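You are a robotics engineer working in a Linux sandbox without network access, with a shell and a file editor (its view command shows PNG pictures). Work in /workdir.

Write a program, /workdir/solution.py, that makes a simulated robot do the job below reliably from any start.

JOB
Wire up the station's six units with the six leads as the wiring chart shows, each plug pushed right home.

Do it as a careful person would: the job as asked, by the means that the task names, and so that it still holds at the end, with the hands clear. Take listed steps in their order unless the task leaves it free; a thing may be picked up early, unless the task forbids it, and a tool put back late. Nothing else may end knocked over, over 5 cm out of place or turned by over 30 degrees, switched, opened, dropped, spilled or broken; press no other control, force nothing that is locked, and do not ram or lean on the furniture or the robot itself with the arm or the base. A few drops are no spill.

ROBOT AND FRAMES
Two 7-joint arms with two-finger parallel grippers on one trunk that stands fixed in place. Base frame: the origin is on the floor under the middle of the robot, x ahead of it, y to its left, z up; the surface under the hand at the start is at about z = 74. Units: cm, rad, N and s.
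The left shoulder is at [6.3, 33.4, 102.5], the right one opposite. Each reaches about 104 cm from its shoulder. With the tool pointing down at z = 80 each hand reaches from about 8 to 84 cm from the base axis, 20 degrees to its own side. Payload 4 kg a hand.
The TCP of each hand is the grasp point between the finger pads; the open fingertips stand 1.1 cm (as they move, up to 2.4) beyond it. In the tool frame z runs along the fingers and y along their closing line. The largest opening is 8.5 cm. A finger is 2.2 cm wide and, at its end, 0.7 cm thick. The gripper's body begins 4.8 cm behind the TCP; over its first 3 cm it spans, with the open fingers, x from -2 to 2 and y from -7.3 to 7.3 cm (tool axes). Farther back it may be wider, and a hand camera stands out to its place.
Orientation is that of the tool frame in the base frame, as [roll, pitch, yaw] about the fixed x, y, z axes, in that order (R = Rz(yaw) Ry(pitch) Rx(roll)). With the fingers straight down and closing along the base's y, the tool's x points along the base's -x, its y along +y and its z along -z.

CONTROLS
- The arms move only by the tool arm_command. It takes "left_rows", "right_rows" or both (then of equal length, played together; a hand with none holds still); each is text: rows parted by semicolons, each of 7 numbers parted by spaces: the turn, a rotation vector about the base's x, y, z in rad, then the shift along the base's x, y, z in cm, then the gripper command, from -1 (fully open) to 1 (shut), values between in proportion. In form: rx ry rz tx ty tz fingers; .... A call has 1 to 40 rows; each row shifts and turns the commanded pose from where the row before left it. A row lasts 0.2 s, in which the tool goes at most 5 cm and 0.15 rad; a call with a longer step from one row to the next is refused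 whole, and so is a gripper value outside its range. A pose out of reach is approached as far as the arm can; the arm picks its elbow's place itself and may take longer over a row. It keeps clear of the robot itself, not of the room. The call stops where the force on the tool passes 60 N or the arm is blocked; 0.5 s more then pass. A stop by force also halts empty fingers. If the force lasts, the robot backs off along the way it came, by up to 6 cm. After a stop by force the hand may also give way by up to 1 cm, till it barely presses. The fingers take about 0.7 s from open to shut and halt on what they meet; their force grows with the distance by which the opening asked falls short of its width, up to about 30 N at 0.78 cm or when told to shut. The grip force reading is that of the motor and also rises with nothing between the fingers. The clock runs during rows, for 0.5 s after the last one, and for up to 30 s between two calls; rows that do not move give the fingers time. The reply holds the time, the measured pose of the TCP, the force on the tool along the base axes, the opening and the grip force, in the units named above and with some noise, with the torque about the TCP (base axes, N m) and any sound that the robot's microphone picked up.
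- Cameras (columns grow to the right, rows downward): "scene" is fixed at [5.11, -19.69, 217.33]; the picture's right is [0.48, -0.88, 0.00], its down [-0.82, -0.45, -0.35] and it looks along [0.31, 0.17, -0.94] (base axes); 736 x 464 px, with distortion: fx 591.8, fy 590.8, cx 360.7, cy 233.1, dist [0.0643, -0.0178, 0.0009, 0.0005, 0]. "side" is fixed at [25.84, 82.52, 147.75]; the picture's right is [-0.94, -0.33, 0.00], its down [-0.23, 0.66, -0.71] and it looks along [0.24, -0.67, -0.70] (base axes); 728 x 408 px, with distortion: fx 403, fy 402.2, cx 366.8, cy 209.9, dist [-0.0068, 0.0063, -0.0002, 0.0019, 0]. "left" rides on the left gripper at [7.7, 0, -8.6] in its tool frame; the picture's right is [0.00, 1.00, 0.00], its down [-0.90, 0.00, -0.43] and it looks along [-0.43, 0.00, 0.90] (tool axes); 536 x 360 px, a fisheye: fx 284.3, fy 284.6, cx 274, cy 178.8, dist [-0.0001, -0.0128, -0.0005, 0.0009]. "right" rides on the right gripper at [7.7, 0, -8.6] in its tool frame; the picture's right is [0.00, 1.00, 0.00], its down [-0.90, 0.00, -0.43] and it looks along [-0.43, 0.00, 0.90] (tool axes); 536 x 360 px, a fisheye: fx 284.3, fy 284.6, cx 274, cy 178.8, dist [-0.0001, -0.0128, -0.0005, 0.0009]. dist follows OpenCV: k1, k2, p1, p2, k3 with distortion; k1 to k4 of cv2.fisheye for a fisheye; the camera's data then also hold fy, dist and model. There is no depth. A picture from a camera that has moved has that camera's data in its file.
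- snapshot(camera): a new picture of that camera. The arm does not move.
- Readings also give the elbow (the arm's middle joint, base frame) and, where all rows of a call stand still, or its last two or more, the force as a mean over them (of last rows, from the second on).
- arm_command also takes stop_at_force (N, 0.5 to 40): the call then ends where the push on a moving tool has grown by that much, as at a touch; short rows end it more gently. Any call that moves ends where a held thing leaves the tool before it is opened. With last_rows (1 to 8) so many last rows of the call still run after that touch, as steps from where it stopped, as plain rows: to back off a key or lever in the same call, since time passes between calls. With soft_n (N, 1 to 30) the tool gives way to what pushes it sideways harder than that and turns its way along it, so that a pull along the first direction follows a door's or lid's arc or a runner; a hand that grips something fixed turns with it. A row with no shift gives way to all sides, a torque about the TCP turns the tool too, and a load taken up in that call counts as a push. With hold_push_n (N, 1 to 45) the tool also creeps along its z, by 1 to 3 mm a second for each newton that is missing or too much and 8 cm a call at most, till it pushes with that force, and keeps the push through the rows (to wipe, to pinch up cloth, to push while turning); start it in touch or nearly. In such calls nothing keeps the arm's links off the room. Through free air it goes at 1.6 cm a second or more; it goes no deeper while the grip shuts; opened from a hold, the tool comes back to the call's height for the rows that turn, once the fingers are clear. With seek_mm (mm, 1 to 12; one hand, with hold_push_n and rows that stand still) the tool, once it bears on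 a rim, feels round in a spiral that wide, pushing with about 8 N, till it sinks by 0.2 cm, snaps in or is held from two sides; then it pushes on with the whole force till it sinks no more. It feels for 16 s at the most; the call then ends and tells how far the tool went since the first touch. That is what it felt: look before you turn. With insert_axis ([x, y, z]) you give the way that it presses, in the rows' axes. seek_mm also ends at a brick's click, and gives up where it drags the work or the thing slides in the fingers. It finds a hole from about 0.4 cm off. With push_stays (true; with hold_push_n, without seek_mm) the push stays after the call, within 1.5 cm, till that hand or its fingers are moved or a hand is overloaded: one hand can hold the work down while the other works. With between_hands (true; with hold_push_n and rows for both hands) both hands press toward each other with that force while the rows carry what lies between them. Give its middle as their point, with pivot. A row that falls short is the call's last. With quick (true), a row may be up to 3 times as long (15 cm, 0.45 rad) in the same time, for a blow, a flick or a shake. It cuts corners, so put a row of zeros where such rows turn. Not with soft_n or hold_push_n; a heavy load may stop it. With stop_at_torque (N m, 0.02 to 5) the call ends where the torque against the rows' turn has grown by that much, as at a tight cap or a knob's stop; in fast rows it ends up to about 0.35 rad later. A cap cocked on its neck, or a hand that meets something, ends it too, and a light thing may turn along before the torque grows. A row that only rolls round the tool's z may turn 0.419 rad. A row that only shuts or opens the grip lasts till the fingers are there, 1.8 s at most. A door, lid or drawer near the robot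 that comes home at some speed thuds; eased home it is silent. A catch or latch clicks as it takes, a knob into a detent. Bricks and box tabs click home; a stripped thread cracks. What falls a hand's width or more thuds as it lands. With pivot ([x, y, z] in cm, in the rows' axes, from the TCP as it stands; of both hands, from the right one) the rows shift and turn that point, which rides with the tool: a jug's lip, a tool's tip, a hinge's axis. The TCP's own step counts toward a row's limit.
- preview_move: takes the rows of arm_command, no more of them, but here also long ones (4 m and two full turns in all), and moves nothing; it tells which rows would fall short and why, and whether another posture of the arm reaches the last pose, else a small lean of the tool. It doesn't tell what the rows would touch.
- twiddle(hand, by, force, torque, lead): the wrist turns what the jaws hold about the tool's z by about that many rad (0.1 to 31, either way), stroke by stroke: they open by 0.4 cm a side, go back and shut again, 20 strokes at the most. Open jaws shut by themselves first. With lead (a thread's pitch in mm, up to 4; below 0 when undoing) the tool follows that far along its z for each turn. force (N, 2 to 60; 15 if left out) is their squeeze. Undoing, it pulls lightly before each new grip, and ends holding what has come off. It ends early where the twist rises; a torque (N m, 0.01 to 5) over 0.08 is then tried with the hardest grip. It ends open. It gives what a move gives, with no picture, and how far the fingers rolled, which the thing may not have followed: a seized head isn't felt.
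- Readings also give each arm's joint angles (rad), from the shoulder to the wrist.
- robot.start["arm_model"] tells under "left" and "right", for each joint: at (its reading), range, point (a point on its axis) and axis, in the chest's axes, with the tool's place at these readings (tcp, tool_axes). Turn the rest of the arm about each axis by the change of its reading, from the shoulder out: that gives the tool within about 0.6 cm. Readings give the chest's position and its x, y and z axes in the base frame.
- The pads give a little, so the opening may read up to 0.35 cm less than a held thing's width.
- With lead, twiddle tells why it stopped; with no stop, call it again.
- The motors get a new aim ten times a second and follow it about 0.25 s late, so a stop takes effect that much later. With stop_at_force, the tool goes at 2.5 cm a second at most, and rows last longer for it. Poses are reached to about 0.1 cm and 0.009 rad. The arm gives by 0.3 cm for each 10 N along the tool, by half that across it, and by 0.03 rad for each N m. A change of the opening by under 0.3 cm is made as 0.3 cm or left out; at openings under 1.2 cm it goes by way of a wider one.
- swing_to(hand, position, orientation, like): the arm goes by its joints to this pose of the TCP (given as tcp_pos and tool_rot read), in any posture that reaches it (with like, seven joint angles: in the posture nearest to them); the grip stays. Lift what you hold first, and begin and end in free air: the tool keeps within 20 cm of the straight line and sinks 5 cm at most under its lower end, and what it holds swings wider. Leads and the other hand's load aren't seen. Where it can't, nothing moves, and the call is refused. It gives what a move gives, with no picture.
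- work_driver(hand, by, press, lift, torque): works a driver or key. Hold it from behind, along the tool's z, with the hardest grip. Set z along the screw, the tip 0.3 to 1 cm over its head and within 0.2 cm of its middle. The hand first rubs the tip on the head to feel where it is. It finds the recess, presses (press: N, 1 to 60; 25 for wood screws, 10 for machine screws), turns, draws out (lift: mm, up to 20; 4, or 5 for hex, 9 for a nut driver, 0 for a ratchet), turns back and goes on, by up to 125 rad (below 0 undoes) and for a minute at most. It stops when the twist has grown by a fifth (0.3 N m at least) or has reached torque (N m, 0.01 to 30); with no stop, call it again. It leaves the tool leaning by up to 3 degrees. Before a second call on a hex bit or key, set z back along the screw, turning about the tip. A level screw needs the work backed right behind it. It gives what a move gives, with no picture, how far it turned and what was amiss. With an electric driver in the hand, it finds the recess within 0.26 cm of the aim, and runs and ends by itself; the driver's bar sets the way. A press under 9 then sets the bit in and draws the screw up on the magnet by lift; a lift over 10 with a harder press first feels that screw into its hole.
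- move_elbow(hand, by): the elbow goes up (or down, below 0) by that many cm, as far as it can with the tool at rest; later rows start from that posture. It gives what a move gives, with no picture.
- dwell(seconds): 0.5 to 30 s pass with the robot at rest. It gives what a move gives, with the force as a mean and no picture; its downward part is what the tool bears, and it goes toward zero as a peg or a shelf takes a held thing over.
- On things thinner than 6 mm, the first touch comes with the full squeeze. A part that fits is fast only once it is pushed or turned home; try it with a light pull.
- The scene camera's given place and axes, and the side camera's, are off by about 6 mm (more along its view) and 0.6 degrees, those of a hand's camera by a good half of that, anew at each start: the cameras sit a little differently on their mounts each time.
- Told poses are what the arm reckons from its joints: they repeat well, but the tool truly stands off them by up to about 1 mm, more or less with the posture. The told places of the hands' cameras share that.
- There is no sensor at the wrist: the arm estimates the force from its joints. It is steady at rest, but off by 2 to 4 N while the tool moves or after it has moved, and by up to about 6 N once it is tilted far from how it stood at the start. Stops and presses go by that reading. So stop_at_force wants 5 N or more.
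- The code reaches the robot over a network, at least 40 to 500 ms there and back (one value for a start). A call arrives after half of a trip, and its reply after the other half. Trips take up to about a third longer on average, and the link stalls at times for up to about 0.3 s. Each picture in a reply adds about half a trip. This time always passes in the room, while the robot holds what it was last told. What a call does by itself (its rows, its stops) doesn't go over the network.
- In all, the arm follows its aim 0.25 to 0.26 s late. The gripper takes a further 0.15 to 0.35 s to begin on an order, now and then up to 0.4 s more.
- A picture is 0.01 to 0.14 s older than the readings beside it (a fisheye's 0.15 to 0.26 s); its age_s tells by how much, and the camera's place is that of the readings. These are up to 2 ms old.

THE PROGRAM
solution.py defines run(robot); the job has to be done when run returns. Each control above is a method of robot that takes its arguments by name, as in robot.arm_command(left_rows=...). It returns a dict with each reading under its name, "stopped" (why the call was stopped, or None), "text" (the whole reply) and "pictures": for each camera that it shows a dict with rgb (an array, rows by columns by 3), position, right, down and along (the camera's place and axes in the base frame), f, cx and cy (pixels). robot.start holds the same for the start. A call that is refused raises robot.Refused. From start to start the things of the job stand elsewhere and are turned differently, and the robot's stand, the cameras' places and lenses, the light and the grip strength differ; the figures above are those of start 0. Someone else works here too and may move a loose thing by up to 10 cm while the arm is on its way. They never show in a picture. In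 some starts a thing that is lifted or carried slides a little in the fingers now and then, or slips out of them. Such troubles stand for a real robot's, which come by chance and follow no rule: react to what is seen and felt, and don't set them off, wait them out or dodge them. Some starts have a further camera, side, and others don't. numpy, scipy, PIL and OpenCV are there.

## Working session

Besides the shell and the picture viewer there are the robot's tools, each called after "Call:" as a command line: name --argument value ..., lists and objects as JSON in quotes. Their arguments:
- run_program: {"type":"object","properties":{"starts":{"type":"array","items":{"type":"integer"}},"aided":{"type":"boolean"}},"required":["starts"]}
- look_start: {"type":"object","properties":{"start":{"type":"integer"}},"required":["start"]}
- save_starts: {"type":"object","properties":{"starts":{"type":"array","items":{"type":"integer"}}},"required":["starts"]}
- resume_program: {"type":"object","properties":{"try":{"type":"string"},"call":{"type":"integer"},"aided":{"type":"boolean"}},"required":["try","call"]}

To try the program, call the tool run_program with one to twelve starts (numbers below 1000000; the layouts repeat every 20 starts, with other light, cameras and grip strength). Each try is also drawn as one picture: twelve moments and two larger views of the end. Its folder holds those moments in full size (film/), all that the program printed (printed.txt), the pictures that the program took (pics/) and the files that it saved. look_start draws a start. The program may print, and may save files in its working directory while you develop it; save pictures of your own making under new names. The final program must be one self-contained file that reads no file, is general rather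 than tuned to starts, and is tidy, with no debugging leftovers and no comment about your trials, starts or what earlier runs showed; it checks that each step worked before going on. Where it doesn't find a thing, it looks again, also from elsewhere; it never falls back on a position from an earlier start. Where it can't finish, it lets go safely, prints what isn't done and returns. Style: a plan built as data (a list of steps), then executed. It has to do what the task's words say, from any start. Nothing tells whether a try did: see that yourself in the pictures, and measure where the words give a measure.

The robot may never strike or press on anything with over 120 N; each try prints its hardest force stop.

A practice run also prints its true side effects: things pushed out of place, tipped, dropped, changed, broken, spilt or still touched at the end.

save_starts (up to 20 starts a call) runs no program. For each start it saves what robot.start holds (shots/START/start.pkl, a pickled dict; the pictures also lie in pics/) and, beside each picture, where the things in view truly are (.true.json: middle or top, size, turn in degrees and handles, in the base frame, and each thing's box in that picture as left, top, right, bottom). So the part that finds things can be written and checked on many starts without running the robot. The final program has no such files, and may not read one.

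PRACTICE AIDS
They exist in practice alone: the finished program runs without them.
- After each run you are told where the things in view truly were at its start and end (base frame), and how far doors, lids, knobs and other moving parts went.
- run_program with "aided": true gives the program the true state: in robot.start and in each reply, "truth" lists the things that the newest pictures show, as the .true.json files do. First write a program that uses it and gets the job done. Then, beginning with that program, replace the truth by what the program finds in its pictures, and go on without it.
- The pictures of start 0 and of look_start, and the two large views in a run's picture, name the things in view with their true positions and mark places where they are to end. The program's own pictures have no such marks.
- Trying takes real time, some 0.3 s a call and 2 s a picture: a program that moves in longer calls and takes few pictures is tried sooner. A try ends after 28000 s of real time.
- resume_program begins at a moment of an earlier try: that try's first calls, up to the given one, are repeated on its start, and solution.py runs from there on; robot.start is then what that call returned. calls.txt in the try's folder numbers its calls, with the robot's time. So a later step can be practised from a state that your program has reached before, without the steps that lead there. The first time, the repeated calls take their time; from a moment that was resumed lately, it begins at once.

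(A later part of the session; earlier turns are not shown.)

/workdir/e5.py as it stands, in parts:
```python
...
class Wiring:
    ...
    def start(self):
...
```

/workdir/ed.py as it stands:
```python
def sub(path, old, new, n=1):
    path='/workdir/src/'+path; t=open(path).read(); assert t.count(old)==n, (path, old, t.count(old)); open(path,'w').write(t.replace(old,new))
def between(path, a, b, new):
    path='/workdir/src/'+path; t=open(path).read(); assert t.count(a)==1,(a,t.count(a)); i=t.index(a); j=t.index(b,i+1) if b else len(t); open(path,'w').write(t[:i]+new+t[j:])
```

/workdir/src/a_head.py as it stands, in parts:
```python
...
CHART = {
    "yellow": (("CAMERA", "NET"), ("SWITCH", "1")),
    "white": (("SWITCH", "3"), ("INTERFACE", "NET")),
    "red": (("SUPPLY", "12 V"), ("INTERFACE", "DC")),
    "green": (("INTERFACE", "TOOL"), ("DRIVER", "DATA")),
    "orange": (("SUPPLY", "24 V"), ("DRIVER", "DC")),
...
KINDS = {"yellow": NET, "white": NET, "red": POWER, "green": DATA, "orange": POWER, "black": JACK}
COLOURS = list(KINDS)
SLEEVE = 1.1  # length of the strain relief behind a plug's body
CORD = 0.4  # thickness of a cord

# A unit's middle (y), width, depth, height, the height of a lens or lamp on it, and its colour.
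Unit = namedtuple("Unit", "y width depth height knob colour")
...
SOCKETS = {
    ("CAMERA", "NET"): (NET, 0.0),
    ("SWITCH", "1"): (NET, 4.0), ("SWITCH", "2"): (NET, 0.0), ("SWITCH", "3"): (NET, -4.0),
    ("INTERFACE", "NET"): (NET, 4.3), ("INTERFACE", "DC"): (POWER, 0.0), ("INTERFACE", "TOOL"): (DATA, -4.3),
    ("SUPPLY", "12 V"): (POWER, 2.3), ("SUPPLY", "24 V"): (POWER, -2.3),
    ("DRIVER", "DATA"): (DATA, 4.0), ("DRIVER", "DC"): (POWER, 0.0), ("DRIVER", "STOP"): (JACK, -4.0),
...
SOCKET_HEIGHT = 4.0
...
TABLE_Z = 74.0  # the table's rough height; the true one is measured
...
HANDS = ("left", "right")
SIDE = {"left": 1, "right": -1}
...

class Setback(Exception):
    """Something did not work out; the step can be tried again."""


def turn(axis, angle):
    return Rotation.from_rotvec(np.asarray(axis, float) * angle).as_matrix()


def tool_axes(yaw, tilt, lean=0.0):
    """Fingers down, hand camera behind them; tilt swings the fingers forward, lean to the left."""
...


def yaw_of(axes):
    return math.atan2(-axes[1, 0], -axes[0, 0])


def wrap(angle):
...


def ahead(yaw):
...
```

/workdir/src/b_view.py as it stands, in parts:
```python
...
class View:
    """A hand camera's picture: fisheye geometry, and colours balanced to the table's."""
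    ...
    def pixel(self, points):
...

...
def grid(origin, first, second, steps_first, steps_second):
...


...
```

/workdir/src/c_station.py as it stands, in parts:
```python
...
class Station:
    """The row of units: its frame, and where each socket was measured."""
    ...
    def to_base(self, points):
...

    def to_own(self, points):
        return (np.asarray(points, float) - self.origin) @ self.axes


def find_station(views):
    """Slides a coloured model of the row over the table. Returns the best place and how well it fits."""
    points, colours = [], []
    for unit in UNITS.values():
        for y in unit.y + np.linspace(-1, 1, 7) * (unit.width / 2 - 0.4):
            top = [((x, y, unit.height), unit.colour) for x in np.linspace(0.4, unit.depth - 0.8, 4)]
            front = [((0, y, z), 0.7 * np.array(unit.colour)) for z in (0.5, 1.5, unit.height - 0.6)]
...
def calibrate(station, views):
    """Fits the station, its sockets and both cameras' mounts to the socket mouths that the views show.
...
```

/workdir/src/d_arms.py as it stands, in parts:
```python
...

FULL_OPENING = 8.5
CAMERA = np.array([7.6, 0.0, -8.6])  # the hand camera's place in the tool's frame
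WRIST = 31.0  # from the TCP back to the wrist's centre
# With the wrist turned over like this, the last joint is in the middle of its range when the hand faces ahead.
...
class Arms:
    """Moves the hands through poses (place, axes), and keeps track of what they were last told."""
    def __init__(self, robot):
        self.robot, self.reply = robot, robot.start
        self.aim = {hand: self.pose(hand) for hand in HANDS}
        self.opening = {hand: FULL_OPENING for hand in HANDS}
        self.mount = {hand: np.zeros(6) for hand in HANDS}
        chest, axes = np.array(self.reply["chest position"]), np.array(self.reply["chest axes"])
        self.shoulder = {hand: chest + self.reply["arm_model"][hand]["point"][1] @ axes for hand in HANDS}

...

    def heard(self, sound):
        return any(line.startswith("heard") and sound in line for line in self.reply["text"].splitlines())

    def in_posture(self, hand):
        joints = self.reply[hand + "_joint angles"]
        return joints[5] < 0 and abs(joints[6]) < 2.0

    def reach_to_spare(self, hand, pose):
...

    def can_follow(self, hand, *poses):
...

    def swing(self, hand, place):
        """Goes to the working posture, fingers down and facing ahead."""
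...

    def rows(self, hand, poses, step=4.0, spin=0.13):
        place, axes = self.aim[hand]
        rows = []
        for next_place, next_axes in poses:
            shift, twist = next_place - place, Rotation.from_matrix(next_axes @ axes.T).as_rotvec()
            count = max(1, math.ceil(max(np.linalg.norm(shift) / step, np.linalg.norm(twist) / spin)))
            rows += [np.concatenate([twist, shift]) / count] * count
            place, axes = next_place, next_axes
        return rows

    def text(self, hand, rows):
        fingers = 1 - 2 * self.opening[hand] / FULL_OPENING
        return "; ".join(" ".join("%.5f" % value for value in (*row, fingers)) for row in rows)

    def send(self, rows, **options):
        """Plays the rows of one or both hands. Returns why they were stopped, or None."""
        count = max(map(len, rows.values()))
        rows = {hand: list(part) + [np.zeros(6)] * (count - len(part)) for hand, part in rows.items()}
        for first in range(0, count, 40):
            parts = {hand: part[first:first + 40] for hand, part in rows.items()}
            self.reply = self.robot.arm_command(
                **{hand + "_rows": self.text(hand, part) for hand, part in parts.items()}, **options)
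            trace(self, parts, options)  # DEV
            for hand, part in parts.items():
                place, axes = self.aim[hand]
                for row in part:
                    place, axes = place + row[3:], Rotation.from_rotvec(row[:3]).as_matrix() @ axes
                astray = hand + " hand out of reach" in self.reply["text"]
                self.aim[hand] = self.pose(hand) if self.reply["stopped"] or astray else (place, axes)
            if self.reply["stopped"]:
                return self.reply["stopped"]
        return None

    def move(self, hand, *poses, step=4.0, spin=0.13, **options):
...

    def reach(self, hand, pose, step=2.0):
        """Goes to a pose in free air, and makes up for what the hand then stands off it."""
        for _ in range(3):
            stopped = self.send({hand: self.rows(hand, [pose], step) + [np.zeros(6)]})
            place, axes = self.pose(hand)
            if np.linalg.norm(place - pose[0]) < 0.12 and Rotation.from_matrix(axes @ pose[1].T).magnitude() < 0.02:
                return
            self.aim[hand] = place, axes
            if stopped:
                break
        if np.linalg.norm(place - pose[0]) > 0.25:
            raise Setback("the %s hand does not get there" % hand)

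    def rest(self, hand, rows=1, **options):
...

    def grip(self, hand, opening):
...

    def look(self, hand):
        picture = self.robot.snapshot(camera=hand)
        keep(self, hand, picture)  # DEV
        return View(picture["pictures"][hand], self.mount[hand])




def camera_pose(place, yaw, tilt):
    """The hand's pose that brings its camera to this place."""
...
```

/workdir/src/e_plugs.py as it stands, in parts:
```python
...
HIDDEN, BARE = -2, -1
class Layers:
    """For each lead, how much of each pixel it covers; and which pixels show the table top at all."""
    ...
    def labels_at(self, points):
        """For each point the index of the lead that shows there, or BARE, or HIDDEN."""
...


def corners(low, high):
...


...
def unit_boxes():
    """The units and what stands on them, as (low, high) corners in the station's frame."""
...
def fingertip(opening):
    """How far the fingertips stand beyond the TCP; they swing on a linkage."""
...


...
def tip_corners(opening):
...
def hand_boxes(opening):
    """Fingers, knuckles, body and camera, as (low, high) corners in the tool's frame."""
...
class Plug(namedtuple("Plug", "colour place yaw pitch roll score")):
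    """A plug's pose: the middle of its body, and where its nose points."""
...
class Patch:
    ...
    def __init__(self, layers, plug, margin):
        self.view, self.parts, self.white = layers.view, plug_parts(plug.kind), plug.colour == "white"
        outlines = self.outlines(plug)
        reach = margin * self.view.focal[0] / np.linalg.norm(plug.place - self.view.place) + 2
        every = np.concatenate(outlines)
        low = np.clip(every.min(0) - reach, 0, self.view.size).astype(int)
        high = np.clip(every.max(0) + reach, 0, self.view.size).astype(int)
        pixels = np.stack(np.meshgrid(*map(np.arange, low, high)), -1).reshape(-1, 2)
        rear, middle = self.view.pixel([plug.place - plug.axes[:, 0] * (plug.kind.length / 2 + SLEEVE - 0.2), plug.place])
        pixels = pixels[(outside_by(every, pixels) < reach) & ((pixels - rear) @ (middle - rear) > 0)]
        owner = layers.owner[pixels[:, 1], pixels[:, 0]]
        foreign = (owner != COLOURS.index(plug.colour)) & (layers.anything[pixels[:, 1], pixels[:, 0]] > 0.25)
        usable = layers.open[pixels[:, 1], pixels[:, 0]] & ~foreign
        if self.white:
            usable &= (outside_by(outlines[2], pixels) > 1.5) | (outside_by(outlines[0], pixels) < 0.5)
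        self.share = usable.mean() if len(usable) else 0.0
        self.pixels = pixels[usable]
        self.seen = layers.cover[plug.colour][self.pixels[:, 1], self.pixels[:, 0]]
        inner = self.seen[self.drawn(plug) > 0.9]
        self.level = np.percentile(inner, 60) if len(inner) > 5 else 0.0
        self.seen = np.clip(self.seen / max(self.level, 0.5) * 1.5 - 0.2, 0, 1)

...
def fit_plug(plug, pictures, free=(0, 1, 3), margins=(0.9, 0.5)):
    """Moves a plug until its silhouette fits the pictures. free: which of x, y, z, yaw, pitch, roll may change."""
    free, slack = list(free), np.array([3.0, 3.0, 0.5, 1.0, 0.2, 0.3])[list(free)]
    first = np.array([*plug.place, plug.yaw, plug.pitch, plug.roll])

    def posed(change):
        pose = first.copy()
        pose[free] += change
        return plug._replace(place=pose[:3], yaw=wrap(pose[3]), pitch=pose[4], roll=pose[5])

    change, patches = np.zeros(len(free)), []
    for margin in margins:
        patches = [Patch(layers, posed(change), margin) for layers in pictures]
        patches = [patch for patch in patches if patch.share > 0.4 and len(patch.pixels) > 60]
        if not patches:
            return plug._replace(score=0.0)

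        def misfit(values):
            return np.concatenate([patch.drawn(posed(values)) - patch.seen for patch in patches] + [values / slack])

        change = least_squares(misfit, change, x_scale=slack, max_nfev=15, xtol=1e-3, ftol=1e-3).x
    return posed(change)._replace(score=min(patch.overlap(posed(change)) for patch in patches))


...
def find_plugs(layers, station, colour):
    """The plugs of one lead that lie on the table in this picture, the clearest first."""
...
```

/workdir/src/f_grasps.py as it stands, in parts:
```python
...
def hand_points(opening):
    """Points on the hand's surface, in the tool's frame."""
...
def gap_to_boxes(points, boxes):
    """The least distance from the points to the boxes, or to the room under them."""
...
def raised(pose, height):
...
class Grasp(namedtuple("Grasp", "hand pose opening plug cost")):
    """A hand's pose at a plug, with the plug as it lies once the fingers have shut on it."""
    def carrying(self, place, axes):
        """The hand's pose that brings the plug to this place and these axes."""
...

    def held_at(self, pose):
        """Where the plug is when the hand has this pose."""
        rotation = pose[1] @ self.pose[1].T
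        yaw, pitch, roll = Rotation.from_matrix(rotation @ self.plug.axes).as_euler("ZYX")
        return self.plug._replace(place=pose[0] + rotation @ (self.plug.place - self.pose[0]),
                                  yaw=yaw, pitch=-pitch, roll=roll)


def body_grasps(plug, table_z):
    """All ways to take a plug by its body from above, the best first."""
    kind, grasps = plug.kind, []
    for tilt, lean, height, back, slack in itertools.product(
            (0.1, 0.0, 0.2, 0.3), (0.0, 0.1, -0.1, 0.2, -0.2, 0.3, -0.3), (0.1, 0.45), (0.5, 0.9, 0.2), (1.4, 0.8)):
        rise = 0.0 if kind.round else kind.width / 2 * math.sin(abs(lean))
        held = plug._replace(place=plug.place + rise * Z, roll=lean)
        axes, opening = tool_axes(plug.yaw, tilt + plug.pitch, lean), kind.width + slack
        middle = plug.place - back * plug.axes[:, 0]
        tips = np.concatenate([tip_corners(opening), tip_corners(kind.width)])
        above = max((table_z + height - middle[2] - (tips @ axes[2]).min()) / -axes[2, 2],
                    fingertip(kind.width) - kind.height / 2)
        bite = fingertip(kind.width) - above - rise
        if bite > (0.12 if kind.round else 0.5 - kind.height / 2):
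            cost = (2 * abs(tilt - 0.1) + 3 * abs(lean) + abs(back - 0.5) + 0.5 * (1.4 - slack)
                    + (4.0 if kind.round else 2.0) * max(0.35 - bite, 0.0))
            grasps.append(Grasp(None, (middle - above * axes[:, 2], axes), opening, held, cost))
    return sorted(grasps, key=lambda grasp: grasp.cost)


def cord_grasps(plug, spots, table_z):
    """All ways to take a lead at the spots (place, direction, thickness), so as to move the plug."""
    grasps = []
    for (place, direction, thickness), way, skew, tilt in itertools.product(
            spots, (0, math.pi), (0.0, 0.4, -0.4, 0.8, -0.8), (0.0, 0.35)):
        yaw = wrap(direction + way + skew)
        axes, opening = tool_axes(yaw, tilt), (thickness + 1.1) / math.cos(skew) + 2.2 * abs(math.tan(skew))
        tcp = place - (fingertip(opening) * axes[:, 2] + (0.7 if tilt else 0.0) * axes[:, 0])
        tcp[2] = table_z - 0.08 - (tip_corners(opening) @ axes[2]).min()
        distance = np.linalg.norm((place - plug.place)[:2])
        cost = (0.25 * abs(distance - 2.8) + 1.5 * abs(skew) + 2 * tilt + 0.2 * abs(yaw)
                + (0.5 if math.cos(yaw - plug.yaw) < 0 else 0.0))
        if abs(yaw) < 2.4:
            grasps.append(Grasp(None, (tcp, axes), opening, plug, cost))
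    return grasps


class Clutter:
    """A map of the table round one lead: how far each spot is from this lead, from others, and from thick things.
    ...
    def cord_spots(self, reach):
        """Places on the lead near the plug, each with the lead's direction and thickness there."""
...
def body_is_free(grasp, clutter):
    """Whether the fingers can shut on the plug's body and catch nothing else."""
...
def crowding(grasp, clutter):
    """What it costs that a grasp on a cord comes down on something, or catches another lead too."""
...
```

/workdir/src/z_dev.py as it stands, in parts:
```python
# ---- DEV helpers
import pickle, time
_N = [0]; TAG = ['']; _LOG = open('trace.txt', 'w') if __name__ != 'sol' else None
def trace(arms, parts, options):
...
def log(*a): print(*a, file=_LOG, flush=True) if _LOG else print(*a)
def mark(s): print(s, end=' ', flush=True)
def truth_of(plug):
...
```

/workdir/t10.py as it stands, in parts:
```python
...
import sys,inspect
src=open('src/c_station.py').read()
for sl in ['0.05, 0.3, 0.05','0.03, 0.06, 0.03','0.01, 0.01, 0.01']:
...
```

View /workdir/v.png

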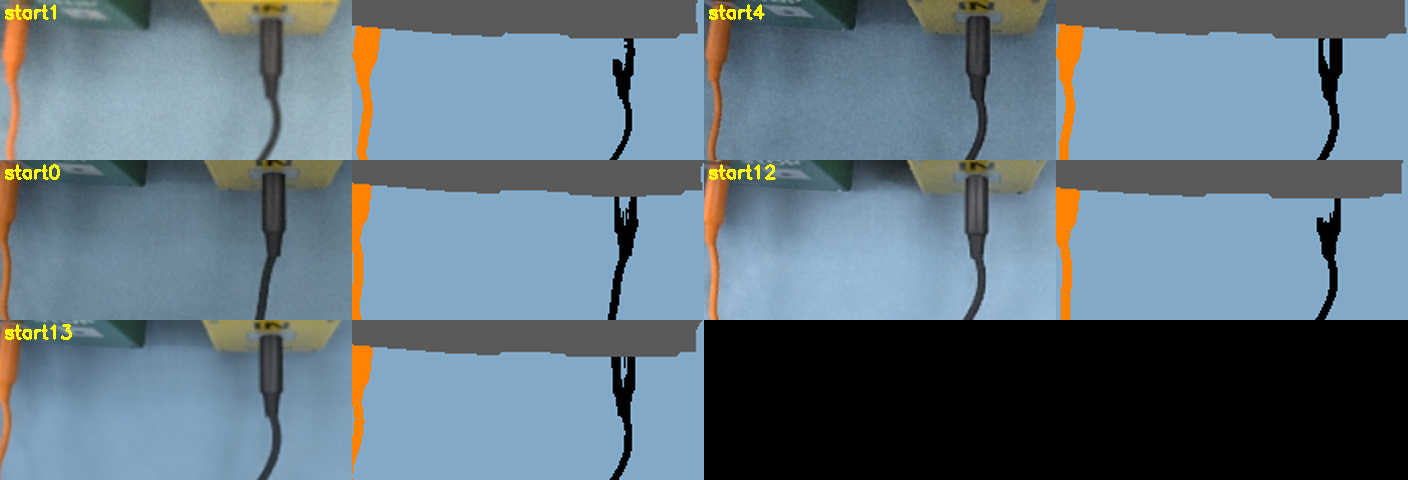

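```bash
cd /workdir && grep -o "'stopped[^']*'\|\"stopped[^\"]*\"" runs/007_start12/trace.txt | sed 's/row [0-9]*/row N/' | sort | uniq -c | cut -c1-220; mkdir -p old && cp -r src old/src_007 && python3 - <<'E'
from ed import *
sub('a_head.py','''class Setback(Exception):
    """Something did not work out; the step can be tried again."""
''','''class Setback(Exception):
    """Something did not work out; the step can be tried again. sort tells which remedy suits."""

    def __init__(self, message, sort="missed"):
        super().__init__(message)
        self.sort = sort
''')
sub('a_head.py','''CORD = 0.4  # thickness of a cord
''','''CORD = 0.4  # thickness of a cord
CORD_LENGTH = 27.0
''')
sub('c_station.py','''        return (np.asarray(points, float) - self.origin) @ self.axes
''','''        return (np.asarray(points, float) - self.origin) @ self.axes

    def under_loop(self, colour, points, margin=0.0):
        """Which points lie where this lead hangs once both of its plugs are in."""
        right, left = sorted(self.to_own(self.sockets[name])[1] for name in CHART[colour])
        depth = 4.0 + math.sqrt(max(CORD_LENGTH ** 2 - (left - right) ** 2, 0)) / 2
        x, y, _ = np.moveaxis(self.to_own(points), -1, 0)
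        return (x > -depth - margin) & (y > right - 3.0 - margin) & (y < left + 3.0 + margin)
''')
sub('d_arms.py','''        self.robot, self.reply = robot, robot.start
''','''        self.robot, self.reply, self.sounds = robot, robot.start, ""
''')
between('d_arms.py','    def heard(self','    def in_posture','''    def listen(self, reply):
        self.sounds += " ".join(line for line in reply["text"].splitlines() if line.startswith("heard"))
        return reply

    def heard(self, sound):
        """Whether this sound has come since it was last asked for."""
        came, self.sounds = sound in self.sounds, self.sounds.replace(sound, "")
        return came

''')
sub('d_arms.py','''            self.reply = self.robot.arm_command(
                **{hand + "_rows": self.text(hand, part) for hand, part in parts.items()}, **options)
''','''            self.reply = self.listen(self.robot.arm_command(
                **{hand + "_rows": self.text(hand, part) for hand, part in parts.items()}, **options))
''')
sub('d_arms.py','''        picture = self.robot.snapshot(camera=hand)
''','''        picture = self.listen(self.robot.snapshot(camera=hand))
''')
between('d_arms.py','    def rows(self','    def text','''    def rows(self, hand, poses, step=4.0, spin=0.13):
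        """Rows that lead through the poses. A wide turn goes by way of facing ahead, within the wrist's range."""
        path, rows = [self.aim[hand]], []
        for place, axes in poses:
            yaws = yaw_of(path[-1][1]), yaw_of(axes)
            if abs(yaws[0] - yaws[1]) > 2.8:
                path.append(((path[-1][0] + place) / 2, tool_axes(np.mean(yaws), 0.1)))
            path.append((place, axes))
        for (place, axes), (next_place, next_axes) in zip(path, path[1:]):
            shift, twist = next_place - place, Rotation.from_matrix(next_axes @ axes.T).as_rotvec()
            count = max(1, math.ceil(max(np.linalg.norm(shift) / step, np.linalg.norm(twist) / spin)))
            rows += [np.concatenate([twist, shift]) / count] * count
        return rows

''')
sub('d_arms.py','''    def reach(self, hand, pose''','''    def creep(self, hand, *poses, step=0.5):
        """Moves until something resists. Returns whether it did.

        The force reading jumps when the arm sets off, so a touch counts once it has come twice at one place.
        """
        for pose in poses:
            touches = []
            while self.move(hand, pose, step=step, stop_at_force=TOUCH):
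                touches.append(self.pose(hand)[0])
                again = len(touches) > 1 and np.linalg.norm(touches[-1] - touches[-2]) < 0.7
                if again or len(touches) > 2 or "as was asked" not in self.reply["text"]:
                    return True
        return False

    def reach(self, hand, pose''')
sub('d_arms.py','''FULL_OPENING = 8.5
''','''FULL_OPENING = 8.5
TOUCH = 7  # N, the force that ends a careful move
''')
sub('d_arms.py','''self.mount[hand])




def camera_pose''','''self.mount[hand])


def camera_pose''')
sub('e_plugs.py','patch.share > 0.4','patch.share > 0.33')
sub('e_plugs.py','''0.44)}


HIDDEN''','''0.44)}
HIDDEN''')
sub('e_plugs.py','''        rear, middle = self.view.pixel([plug.place - plug.axes[:, 0] * (plug.kind.length / 2 + SLEEVE - 0.2), plug.place])
''','''        middle = self.view.pixel(plug.place)
        rear = self.view.pixel(plug.place - plug.axes[:, 0] * (plug.kind.length / 2 + SLEEVE - 0.2))
''')
sub('f_grasps.py','''        held = plug._replace(place=plug.place + rise * Z, roll=lean)
        axes, opening = tool_axes(plug.yaw, tilt + plug.pitch, lean), kind.width + slack
''','''        held = plug._replace(place=plug.place + rise * Z, roll=plug.roll + lean)
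        axes, opening = tool_axes(plug.yaw, tilt + plug.pitch, held.roll), kind.width + slack
''')
sub('f_grasps.py','''            cost = (2 * abs(tilt - 0.1) + 3 * abs(lean) + abs(back - 0.5) + 0.5 * (1.4 - slack)
''','''            cost = (2 * abs(tilt - 0.1) + (3 if kind.round else 5) * abs(lean) + abs(back - 0.5) + 0.5 * (1.4 - slack)
''')
sub('f_grasps.py','''def cord_grasps(''','''def sleeve_grasp(plug, lean, table_z):
    """A leaning grasp just behind a plug's body, by which it can be rolled."""
    axes, opening = tool_axes(plug.yaw, 0.0, lean), 1.6
    middle = plug.place - (plug.kind.length / 2 + 1.35) * ahead(plug.yaw)
    above = (table_z + 0.05 - middle[2] - (tip_corners(opening) @ axes[2]).min()) / -axes[2, 2]
    return Grasp(None, (middle - above * axes[:, 2], axes), opening, plug, 0.0)


def cord_grasps(''')
between('f_grasps.py','    def held_at','def body_grasps','\n')
E
cat > src/g_job.py <<'E'
# ---------------------------------------------------------------- the work

CARRY_HEIGHT = 8.0  # a held plug is lifted this far, clear of the plugs that are already in
PUSH = 28  # N, to seat a plug
HOME_GAP = 0.1  # a plug that is seen to stand out farther than this is pressed again
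SURE = 0.72  # how well a plug's silhouette has to fit, to be surely no piece of cord
EDGE_ROLL = 0.45  # how far a plug is rolled that a twisted cord holds up on one edge
TRIES = 16  # for one lead
# Views of the sockets: the point looked at (y from the middle of a hand's half of the row), distance, yaw, tilt.
SOCKET_VIEWS = [(0.5, 27, 0.0, 0.2), (12.5, 21, 0.0, 0.4), (4.5, 24, -0.6, 0.4), (-9.5, 24, 0.6, 0.4),
                (-17.5, 21, 0.0, 0.4)]
# Views of the table: the camera's distance before the row, and from the row's middle.
TABLE_VIEWS = [(22, 24), (20, 36), (24, 14), (27, 30), (16, 19)]

# What a plug is moved for: its socket (None: it is only in the way), the lead's other loose plug, the table's pictures.
Errand = namedtuple("Errand", "socket other pictures")


def remedy(colour, history):
    """What to do with a plug, after these outcomes of the tries so far."""
    last, refusals = history[-1] if history else None, history.count("refused")
    if last == "on its side" or (last == "refused" and not KINDS[colour].round
                                 and (refusals > 1 or "rolled" in history)):
        return "roll", (-1) ** refusals
    if last == "on an edge":
        return [("tow", 0), ("put in", 1), ("put in", -1)][history.count(last) % 3]
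    return ("tow", 0) if history[-2:] == ["missed", "missed"] else ("put in", 0)


class Wiring:
    """The steps of the job, and what is known about the station as it goes on."""

    def __init__(self, robot):
        self.robot, self.arms = robot, Arms(robot)
        self.station, self.seated = None, set()
        self.dice = np.random.default_rng(0)

    def free_sockets(self, colour):
        """The lead's sockets that still lack their plug, from left to right."""
        return sorted(set(CHART[colour]) - self.seated, key=lambda name: -self.station.sockets[name][1])

    def anchor(self, colour):
        """Where the cord of a lead that is plugged in at one end comes down to the table, or None."""
        for name in self.seated.intersection(CHART[colour]):
            return self.station.sockets[name] - 10 * self.station.axes[:, 0]
        return None

    def among_loops(self, points):
        return any(self.station.under_loop(colour, points, 1.0).any() for colour in CHART
                   if not self.free_sockets(colour))

    # ------------------------------------------------------------ moving and looking

    def go(self, **poses):
        """Opens the hands and moves the named ones to their poses. A hand that is not named gets out of the way."""
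        rows = {}
        for hand in HANDS:
            self.arms.opening[hand] = FULL_OPENING
            pose = poses.get(hand, (np.array([40.0, 52.0 * SIDE[hand], TABLE_Z + 30]), tool_axes(0, 0)))
            rows[hand] = self.arms.rows(hand, [pose]) + [np.zeros(6)]
        if self.arms.send(rows):
            raise Setback("a hand was stopped on its way")

    def get_ready(self):
        """Brings both arms into the working posture."""
        for hand in HANDS:
            if not self.arms.in_posture(hand):
                place = np.array([38.0, 33.0 * SIDE[hand], TABLE_Z + 34])
                self.arms.move(hand, (np.array([place[0], self.arms.aim[hand][0][1], place[2]]), tool_axes(0, 0)))
                self.arms.swing(hand, place)

    def obstacles(self, but=()):
        """The units and the plugs that are in, as boxes in the station's frame."""
        places = [self.station.to_own(self.station.sockets[name]) for name in self.seated if name not in but]
        return np.array([*unit_boxes(), *[(place - (4.6, 0.9, 0.8), place + (0, 0.9, 0.8)) for place in places]])

    def look(self, hand, but=()):
        place, axes = self.arms.pose(hand)
        solids = [self.station.to_base(corners(*box)) for box in self.obstacles(but)]
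        solids += [place + corners(*box) @ axes.T for box in hand_boxes(self.arms.width(hand))[:-2]]
        return Layers(self.arms.look(hand), self.station, solids)

    def view_from(self, hand, target, offset, tilt):
        """The hand's pose for a look at the target from about that offset, as near to it as the arm reaches."""
        poses = [camera_pose(target + self.station.axes @ (offset - back * X), self.station.yaw, tilt + back / 24)
                 for back in (0, 2, -2, 4, -4, 6, 8, 10)]
        return max(poses, key=lambda pose: min(self.arms.reach_to_spare(hand, pose), 1.0))

    def best_hand(self, poses):
        """The hand that has the most reach to spare at these poses."""
        return max(HANDS, key=lambda hand: min(self.arms.reach_to_spare(hand, pose) for pose in poses))

    def gap(self, pose, opening):
        """How far the hand would be from the units and the plugs that are in."""
        points = pose[0] + hand_points(round(opening, 1)) @ pose[1].T
        return gap_to_boxes(self.station.to_own(points), self.obstacles())

    def look_at_table(self, number):
        before, aside = TABLE_VIEWS[number % len(TABLE_VIEWS)]
        poses = {hand: camera_pose(self.station.to_base([-before, aside * SIDE[hand], 36]), self.station.yaw, -0.05)
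                 for hand in HANDS}
        self.go(**poses)
        if not all(map(self.arms.in_posture, HANDS)):
            self.get_ready()
            self.go(**poses)
        TAG[0] = 'survey'  # DEV
        return [self.look(hand) for hand in HANDS]

    # ------------------------------------------------------------ getting to know the station

    def find_station(self):
        views = [View(self.robot.start["pictures"][hand]) for hand in HANDS]
        for x, y in ((40, 22), (50, 30), (34, 12)):
            self.station, fit = find_station(views)
            log('station', self.station.origin.round(2), round(fit, 2))  # DEV
            if fit > 0.4:
                return
            self.go(**{hand: (np.array([x, y * SIDE[hand], TABLE_Z + 34]), tool_axes(0, 0)) for hand in HANDS})
            views = [self.arms.look(hand) for hand in HANDS]
        raise Setback("the row of units is not in sight")

    def feel_table(self):
        """Touches a bare spot of the table with each hand, to learn its height."""
        pictures, heights = self.look_at_table(0), []
        for hand in HANDS:
            anywhere = Plug(COLOURS[0], self.station.to_base([20, 24 * SIDE[hand], 0]), 0.0, 0.0, 0.0, 0.0)
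            spots = grid(self.station.to_base([0, 24 * SIDE[hand], 0]), *self.station.axes.T[:2],
                         np.arange(-22.0, -7), np.arange(-20.0, 21)).reshape(-1, 3)
            room = Clutter(pictures, self.station, anywhere, stereo=False).room("any", spots)
            poses = [(spot + fingertip(1.5) * Z, tool_axes(self.station.yaw, 0)) for spot in spots]
            spare = np.array([self.arms.reach_to_spare(hand, pose) for pose in poses])
            pose = poses[np.argmax(np.minimum(room, 3.5) + 0.15 * np.minimum(spare, 15))]
            self.go(**{hand: raised(pose, 14)})
            self.arms.opening[hand] = 1.5
            self.arms.move(hand, raised(pose, 5), step=2.0)
            if self.arms.creep(hand, raised(pose, -3), step=0.3):
                heights.append(self.arms.pose(hand)[0][2] - fingertip(1.5))
            self.arms.move(hand, raised(pose, 14))
        log('table', heights)  # DEV
        if not heights:
            raise Setback("no table under the hands")
        table = np.mean([height for height in heights if height < min(heights) + 0.25])
        self.station = Station(*self.station.origin[:2], self.station.yaw, table)

    def measure_sockets(self):
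        views = {hand: [] for hand in HANDS}
        for shift in (0.0, 4.0, -4.0):
            for y, distance, yaw, tilt in SOCKET_VIEWS:
                yaw += self.station.yaw
                sight = distance * tool_axes(yaw, tilt) @ (-0.31, 0, 0.95)
                self.go(**{hand: camera_pose(self.station.to_base([0, 21.5 * SIDE[hand] + y + shift, SOCKET_HEIGHT])
                                             - sight, yaw, tilt) for hand in HANDS})
                TAG[0] = 'cal'  # DEV
                for hand in HANDS:
                    views[hand].append(self.arms.look(hand))
            self.station, self.arms.mount, seen = calibrate(self.station, views)
            log('sockets', self.station.origin.round(2), round(self.station.yaw, 4), len(seen))  # DEV
            pickle.dump((self.station.origin, self.station.yaw, self.station.sockets), open('station.pk', 'wb'))  # DEV
            if len(seen) >= len(SOCKETS) - 1:
                return
        if len(seen) < len(SOCKETS) / 2:
            raise Setback("the sockets are not where the units' model has them")

    # ------------------------------------------------------------ finding a plug and a grasp

    def loose_plugs(self, colour, pictures, view):
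        """The lead's loose plugs from left to right, and the newest pictures. Looks further if some do not show."""
        count, found = len(self.free_sockets(colour)), []
        for more in range(len(TABLE_VIEWS)):
            pictures = self.look_at_table(view + more) if more else pictures
            found += [((plug.score > SURE) + plug.score - np.linalg.norm(plug.place - layers.view.place) / 100, plug)
                      for layers in pictures for plug in find_plugs(layers, self.station, colour)]
            plugs = []
            for _, plug in sorted(found, key=lambda pair: -pair[0]):
                if len(plugs) < count and all(np.linalg.norm(plug.place - other.place) > 3.5 for other in plugs):
                    plugs.append(plug)
            if sum(plug.score > SURE for plug in plugs) == count:
                break
        log('##', colour, [(self.station.to_own(p.place)[:2].round(1).tolist(), round(float(p.yaw), 2), round(float(p.score), 2)) for p in plugs])  # DEV
        plugs = [plug for plug in plugs if plug.score > SURE] or plugs or [self.far_end(colour, pictures)]
        return sorted(plugs, key=lambda plug: -plug.place[1]), pictures

    def far_end(self, colour, pictures):
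        """A stand-in for a plug that does not show: the point of the lead that is farthest from its sockets."""
        root = self.anchor(colour)
        root = self.station.sockets[CHART[colour][0]] if root is None else root
        clutter = Clutter(pictures, self.station, Plug(colour, root, 0.0, 0.0, 0.0, 0.0), stereo=False)
        pieces, count = ndimage.label(ndimage.binary_dilation(clutter.own, iterations=8))
        if not count:
            raise Setback("the %s lead is not in sight" % colour)
        cells = clutter.spots[clutter.own & (pieces == np.bincount(pieces[clutter.own]).argmax())]
        end = cells[np.linalg.norm(cells - root, axis=1).argmax()]
        return Plug(colour, end + KINDS[colour].height / 2 * Z, math.atan2(*(end - root)[1::-1]), 0.0, 0.0, 0.0)

    def inspect(self, hand, plug):
        """Looks at a plug from two sides. Returns its pose and what lies round it."""
        self.go(**{hand: self.view_from(hand, plug.place, np.array([-1.0, 0.0, 24.0]), -0.15)})
        TAG[0] = 'over'  # DEV
        pictures = [self.look(hand)]
        if plug.score:
            plug, doubtful = fit_plug(plug, pictures, margins=(1.2, 0.5)), plug.score < SURE
            if plug.score < 0.5 and not doubtful:
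                raise Setback("the plug is not where it was")
        sides = [self.view_from(hand, plug.place, np.array([-9.0, 9.0 * side, 22.0]), 0.0) for side in (1, -1)]
        self.go(**{hand: max(sides, key=lambda pose: self.arms.reach_to_spare(hand, pose))})
        TAG[0] = 'aside'  # DEV
        pictures.append(self.look(hand))
        if plug.score:
            flat = fit_plug(plug, pictures, margins=(0.5,))
            propped = fit_plug(flat, pictures, (0, 1, 2, 3, 4), margins=(0.5,))
            plug = propped if propped.score > flat.score + 0.06 else flat
            log('  fit %.2f %.2f' % (flat.score, propped.score), truth_of(plug))  # DEV
        pickle.dump((tuple(plug), self.seated), open('plug%03d.pk' % (_N[0] - 1), 'wb'))  # DEV
        return plug, Clutter(pictures, self.station, plug, stereo=True)

    def at_socket(self, grasp, socket, out=0.0, up=0.0):
        """The hand's pose that has the plug in line with the socket, that far out of it and above it."""
        place = self.station.sockets[socket] - (grasp.plug.kind.length / 2 + out) * self.station.axes[:, 0]
        return grasp.carrying(place + up * Z, self.station.axes)

    def body_grasp(self, plug, socket, hands, clutter=None):
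        """The best grasp by the plug's body with which one of the hands can put it in, or None."""
        for grasp in body_grasps(plug, self.station.origin[2]) if abs(plug.yaw) < 3.0 else []:
            home = self.at_socket(grasp, socket)
            poses = (grasp.pose, raised(grasp.pose, CARRY_HEIGHT), home, self.at_socket(grasp, socket, 6, 4))
            for hand in hands:
                if (min(self.arms.reach_to_spare(hand, pose) for pose in poses) > 0
                        and (clutter is None or body_is_free(grasp, clutter))
                        and self.gap(grasp.pose, grasp.opening) > 0.4 and self.gap(home, plug.kind.width + 1) > 0.1):
                    return grasp._replace(hand=hand)
        return None

    def draw_out(self, grasp):
        """The hand's pose once it has drawn the plug out from under what lies on it, and away from the row.

        Among the loops of finished leads the fingers would hook one, so there they only go up.
        """
        shift = -3.5 * ahead(grasp.plug.yaw) @ self.station.axes
        x = self.station.to_own(grasp.plug.place)[0]
        shift[0] = max(min(shift[0], -9 - x), min(-27 - x, 0), -12)
        path = np.linspace(grasp.pose[0], grasp.pose[0] + self.station.axes @ shift, 8)
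        return path[0 if self.among_loops(path) else -1] + 1.6 * Z, grasp.pose[1]

    def cord_grasp(self, hand, plug, clutter, chance):
        """The best grasp by the cord near the plug; chance varies the choice."""
        roots = [self.station.sockets[name] for name in CHART[plug.colour] if name in self.seated]
        spots = [spot for spot in clutter.cord_spots(18) if all(np.linalg.norm(spot[0] - root) > 12 for root in roots)]
        grasps = [grasp._replace(hand=hand, cost=grasp.cost + chance * self.dice.random()
                                 + crowding(grasp, clutter) * (2 if self.among_loops(grasp.pose[0]) else 1))
                  for grasp in cord_grasps(plug, spots, self.station.origin[2])]
        for grasp in sorted(grasps, key=lambda grasp: grasp.cost):
            drawn = self.draw_out(grasp)
            halfway = (grasp.pose[0] + drawn[0]) / 2, drawn[1]
            if (min(self.arms.reach_to_spare(hand, pose) for pose in (grasp.pose, drawn)) > 0
                    and min(self.gap(pose, grasp.opening) for pose in (grasp.pose, halfway, drawn)) > 0.4
                    and self.arms.can_follow(hand, raised(grasp.pose, 12), grasp.pose, drawn)):
                log('  cord', hand, 'cost %.2f open %.1f' % (grasp.cost, grasp.opening), self.station.to_own(grasp.pose[0]).round(1), 'yaw %.2f' % yaw_of(grasp.pose[1]))  # DEV
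                return grasp
        raise Setback("no way to take hold of the lead")

    def clear_spot(self, grasp, errand):
        """The hand's pose that lays the plug down with room round it, its cord neither taut nor bunched up."""
        plug, station = grasp.plug, self.station
        anchor, least, most = self.anchor(plug.colour), 13.0, 20.0
        if anchor is None:
            anchor = errand.other.place if errand.other else plug.place - 30 * ahead(plug.yaw)
            least = max(np.linalg.norm(plug.place - anchor) - 1.5, 24.0)
            most = least + 5
        spots = grid(station.to_base([0, station.to_own(plug.place)[1], plug.kind.height / 2]), *station.axes.T[:2],
                     np.arange(-25.0, -8.5), np.arange(-28.0, 29)).reshape(-1, 3)
        away, held = (spots - anchor)[:, :2], yaw_of(grasp.pose[1])
        twists = wrap(np.arctan2(away[:, 1], away[:, 0]) - math.atan2(*(plug.place - anchor)[1::-1]))
        yaws = plug.yaw + np.clip(twists, -2.4 - held, 2.4 - held)
        lines = spots + np.arange(-4.0, 3.5)[:, None, None] * np.stack([np.cos(yaws), np.sin(yaws), 0 * yaws], 1)
        room = np.minimum(Clutter(errand.pictures, station, plug, stereo=False).room("foreign", lines), 3.5)
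        span = np.linalg.norm(away, axis=1)
        costs = (0.03 * np.linalg.norm(spots - plug.place, axis=1) + 0.3 * np.maximum(least - span, 0)
                 + 0.6 * np.maximum(span - most, 0) + 1.5 * np.maximum(abs(wrap(yaws)) - 2.0, 0)
                 - room.min(0) - 0.3 * room.mean(0) + 0.3 * self.dice.random(len(spots)))
        if errand.socket:
            costs += 0.06 * np.maximum(np.linalg.norm(spots - station.sockets[errand.socket], axis=1) - 15, 0)
        else:
            costs += 1.5 * np.maximum(station.to_own(spots)[:, 0] + 20, 0)
        for index in np.argsort(costs):
            pose = grasp.carrying(spots[index], turn(Z, yaws[index] - plug.yaw) @ plug.axes)
            if self.arms.reach_to_spare(grasp.hand, pose) > 2 and self.gap(pose, grasp.opening) > 1.0:
                log('  spot', station.to_own(spots[index]).round(1), 'yaw %.2f room %.1f' % (yaws[index], room[:, index].min()))  # DEV
                return np.array([*pose[0][:2], grasp.pose[0][2]]), pose[1]
        raise Setback("no room to lay the plug down")

    # ------------------------------------------------------------ handling a plug

    def take(self, grasp):
        """Comes down on a grasp and shuts the fingers. Returns the width of what they hold."""
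        arms, hand = self.arms, grasp.hand
        arms.opening[hand] = grasp.opening
        arms.move(hand, raised(grasp.pose, 12))
        arms.reach(hand, raised(grasp.pose, 5))
        arms.creep(hand, grasp.pose)
        log('  down', (arms.pose(hand)[0] - grasp.pose[0]).round(2))  # DEV
        if arms.pose(hand)[0][2] > grasp.pose[0][2] + 0.3:
            raise Setback("the fingers came down on something")
        arms.grip(hand, 0)
        TAG[0] = 'shut'; arms.look(hand); log('  width', arms.width(hand))  # DEV
        if arms.width(hand) < 0.05:
            raise Setback("the fingers shut on nothing")
        return arms.width(hand)

    def carry(self, hand, *poses, step=1.0):
        if self.arms.creep(hand, *poses, step=step) or self.arms.width(hand) < 0.05:
            raise Setback("the lead caught or slipped")

    def release(self, hand, opening):
        self.arms.grip(hand, opening)
        place, axes = self.arms.aim[hand]
        self.arms.move(hand, (place - 3 * axes[:, 2], axes), step=1.0)
        self.arms.move(hand, (np.array([*self.arms.aim[hand][0][:2], self.station.origin[2] + 16]), axes))

    def let_go(self):
        """Sets down whatever a hand holds, and raises the hand."""
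        for hand in HANDS:
            (place, axes), shut = self.arms.aim[hand], self.arms.opening[hand] == 0
            if shut and self.arms.width(hand) > 0.05 and place[2] > self.station.origin[2] + 3.2:
                self.arms.creep(hand, (np.array([*place[:2], self.station.origin[2] + 2.9]), axes))
            if shut or place[2] < TABLE_Z + 13:
                self.release(hand, self.arms.width(hand) + 1.0 if shut else self.arms.opening[hand])

    def lay_down(self, grasp, errand):
        """Carries what the hand holds to a clear spot, and lets go of it there."""
        hand, pose = grasp.hand, self.clear_spot(grasp, errand)
        place, axes = self.arms.aim[hand]
        self.carry(hand, (np.array([*place[:2], pose[0][2] + CARRY_HEIGHT]), axes), raised(pose, CARRY_HEIGHT))
        TAG[0] = 'tow'; self.arms.look(hand)  # DEV
        self.arms.creep(hand, raised(pose, 0.2))
        self.release(hand, grasp.opening)

    def tow(self, grasp, errand):
        """Takes a lead by its cord, and moves the plug to a clear spot."""
        self.take(grasp)
        self.carry(grasp.hand, raised(grasp.pose, 1.6), self.draw_out(grasp), step=0.5)
        self.lay_down(grasp, errand)

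    def roll_over(self, grasp, way):
        """Takes a plug by its sleeve and rolls it so far that it comes to lie on its next face."""
        hand, plug = grasp.hand, grasp.plug
        self.take(grasp)
        rolled = grasp.carrying(np.array([*plug.place[:2], self.station.origin[2] + 1.5]),
                                plug.axes @ turn(X, 1.1 * way))
        self.carry(hand, raised(grasp.pose, 2.5), raised(rolled, 1.5))
        self.arms.creep(hand, rolled)
        TAG[0] = 'rolled'; self.arms.look(hand)  # DEV
        self.release(hand, grasp.opening)

    def push_home(self, grasp, socket):
        """Feels the held plug into the socket and pushes. Returns whether it snapped in or holds fast."""
        arms, hand, kind, inward = self.arms, grasp.hand, grasp.plug.kind, self.station.axes[:, 0]
        before = self.at_socket(grasp, socket, kind.nose[0] + 0.4)
        nose = self.station.sockets[socket] - 0.4 * inward - before[0]
        arms.heard("snap")
        for width in (5, 9):
            arms.reach(hand, before, step=1.0)
            arms.rest(hand, 2, hold_push_n=PUSH, seek_mm=width, insert_axis=inward.tolist(), pivot=nose.tolist())
            log('  seek', 'snap' in arms.sounds, (arms.pose(hand)[0] - self.at_socket(grasp, socket)[0]).round(2))  # DEV
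            if arms.heard("snap"):
                return True
            place, axes = arms.aim[hand]
            arms.move(hand, (place + 3.5 * inward, axes), step=0.25, stop_at_force=PUSH)
            log('  push', 'snap' in arms.sounds, (arms.pose(hand)[0] - self.at_socket(grasp, socket)[0]).round(2))  # DEV
            if arms.heard("snap"):
                return True
            TAG[0] = 'nosnap'; arms.look(hand)  # DEV
            place, axes = arms.aim[hand]
            if arms.move(hand, (place - 2.0 * inward, axes), step=0.25, stop_at_force=TOUCH) and arms.width(hand) > 0.5:
                log('  holds')  # DEV
                arms.move(hand, (place + 3.5 * inward, axes), step=0.25, stop_at_force=PUSH)
                return True
            if arms.width(hand) < 0.5:
                raise Setback("the plug slipped out of the fingers")
        return False

    def put_in(self, grasp, errand):
        """Takes a plug by its body and seats it. A plug that does not go in is laid down again."""
        hand, kind, socket = grasp.hand, grasp.plug.kind, errand.socket
        width = self.take(grasp)
        if not kind.round and kind.height - 0.13 < width < (kind.width + kind.height) / 2:
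            raise Setback("the plug lies on its side", "on an edge" if abs(grasp.plug.roll) > 0.3 else "on its side")
        if not kind.round and kind.width + 0.22 < width < math.hypot(kind.width, kind.height) + 0.1:
            raise Setback("the plug stands on an edge", "on an edge")
        if not kind.width - 0.13 < width < kind.width + (0.13 if kind.round else 0.23):
            raise Setback("the fingers hold something else than the plug's body")
        lifted = raised(grasp.pose, CARRY_HEIGHT)
        clear = lifted[0] - max(self.station.to_own(grasp.plug.place)[0] + 8, 0) * self.station.axes[:, 0], lifted[1]
        self.carry(hand, lifted, clear, self.at_socket(grasp, socket, 6, 4), self.at_socket(grasp, socket, 4))
        TAG[0] = 'held'; self.arms.look(hand)  # DEV
        if not self.push_home(grasp, socket):
            self.carry(hand, self.at_socket(grasp, socket, 6), step=0.5)
            self.lay_down(grasp, errand)
            raise Setback("the plug does not go in", "refused")
        self.seated.add(socket)
        self.release(hand, kind.width + 1.0)

    # ------------------------------------------------------------ checking a plug

    def plug_in_socket(self, colour, socket):
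        """Looks down on a socket. Returns the hand that looked, and the plug in the socket or None."""
        kind, station = KINDS[colour], self.station
        home = Plug(colour, station.sockets[socket] - kind.length / 2 * station.axes[:, 0], station.yaw, 0.0, 0.0, 0.0)
        for offset in ((-3.5, 0.0, 21.0), (-3.0, 3.5, 22.0), (-3.0, -3.5, 22.0)):
            choices = [(hand, camera_pose(home.place + station.axes @ offset, station.yaw + yaw, 0.0))
                       for yaw in (0.0, 0.7, -0.7, 1.4, -1.4) for hand in HANDS]
            hand, pose = max(choices, key=lambda choice: min(self.arms.reach_to_spare(*choice), 1.0)
                             + 0.01 * self.arms.reach_to_spare(choice[0], choices[0][1]))
            self.go(**{hand: pose})
            TAG[0] = 'seated'  # DEV
            plug = fit_plug(home, [self.look(hand, but=[socket])])
            log('  seated', socket, '%.2f' % plug.score, (plug.place - home.place).round(2), truth_of(home))  # DEV
            if plug.score > (0.3 if colour == "black" else 0.55) and np.linalg.norm(plug.place - home.place) < 1.0:
                return hand, plug
        return hand, None

    def check(self, colour, socket):
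        """Makes sure that the plug is right home, and presses it again if not. Returns whether it was home at once."""
        inward = self.station.axes[:, 0]
        for presses in range(3):
            hand, plug = self.plug_in_socket(colour, socket)
            if plug is None:
                self.seated.discard(socket)
                return False
            out = (self.station.sockets[socket] - plug.place) @ inward - plug.kind.length / 2
            if out < HOME_GAP:
                return presses == 0
            grasp = body_grasps(plug, plug.place[2] - plug.kind.height / 2)[0]._replace(hand=hand)
            self.take(grasp)
            self.arms.move(hand, (grasp.pose[0] + 3.5 * inward, grasp.pose[1]), step=0.25,
                           stop_at_force=PUSH + 4 * presses)
            log('  pressed', 'snap' in self.arms.sounds)  # DEV
            self.release(hand, grasp.opening)
            if not self.arms.heard("snap") and out < 2 * HOME_GAP:
                return presses == 0
        return False

    def take_stock(self):
        """After the sound of a plug coming out, finds which one it was."""
        if self.arms.heard("pop"):
            mark('POP')  # DEV
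            for colour, sockets in CHART.items():
                for socket in self.seated.intersection(sockets):
                    self.check(colour, socket)

    # ------------------------------------------------------------ the steps

    def attempt(self, action, *arguments):
        """Tries an action. Returns its outcome, or the setback that it met, with the hands free again."""
        if self.arms.reply['t'] > 1500: raise TimeUp()  # DEV
        try:
            self.take_stock()
            return action(*arguments)
        except (Setback, self.robot.Refused, ValueError, IndexError, cv2.error) as error:
            log('  SETBACK', repr(error), '' if isinstance(error, Setback) else traceback.format_exc()); mark('!(%s)' % str(error)[-22:])  # DEV
            self.let_go()
            return error if isinstance(error, Setback) else Setback(str(error))

    def move_one_aside(self, colour, number):
        """Moves one end of a loose lead away from where this lead will hang. Returns whether none lay there."""
        pictures, step = self.look_at_table(number), 0.2
        spots = grid(self.station.to_base([0, 0, CORD / 2]), *self.station.axes.T[:2],
                     np.arange(-20, -1.5, step), np.arange(-50, 50, step))
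        seen = [layers.labels_at(spots)[self.station.under_loop(colour, spots)] for layers in pictures]
        others = [other for index, other in enumerate(COLOURS) if other != colour and self.anchor(other) is None
                  and max(np.sum(labels == index) for labels in seen) * step ** 2 > 3 * CORD]
        log('#### room for', colour, others)  # DEV
        if not others:
            return True
        plugs, pictures = self.loose_plugs(others[number % len(others)], pictures, number)
        plugs.sort(key=lambda plug: -self.station.to_own(plug.place)[0])
        hand = self.best_hand([(plugs[0].place + 2 * Z, tool_axes(0, 0)), (plugs[0].place + 14 * Z, tool_axes(0, 0))])
        grasp = self.cord_grasp(hand, *self.inspect(hand, plugs[0]), 0.7 * number)
        self.tow(grasp, Errand(None, plugs[1] if len(plugs) > 1 else None, pictures))
        mark(grasp.plug.colour[0] + '>')  # DEV
        return False

    def make_room(self, colour):
        """Clears the table where this lead will hang, so that no other lead is caught under it."""
        setbacks = 0
        for _ in range(6):
            outcome = self.attempt(self.move_one_aside, colour, setbacks)
            if outcome is True:
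                return
            setbacks += isinstance(outcome, Setback)

    def choose_plug(self, plugs, misses):
        """Which of a lead's loose plugs comes next, and its socket."""
        free = self.free_sockets(plugs[0].colour)
        if len(plugs) < len(free):
            free = [min(free, key=lambda name: np.linalg.norm(self.station.sockets[name] - plugs[0].place))]
        pairs = list(zip(plugs, free))
        # The end that has to go outward comes first: it draws the other end along.
        if sum(plug.place[1] - self.station.sockets[name][1] for plug, name in pairs) > 0:
            pairs.reverse()
        pairs.sort(key=lambda pair: self.body_grasp(*pair, HANDS) is None)
        return pairs[misses // 2 % len(pairs)]

    def advance(self, colour, history):
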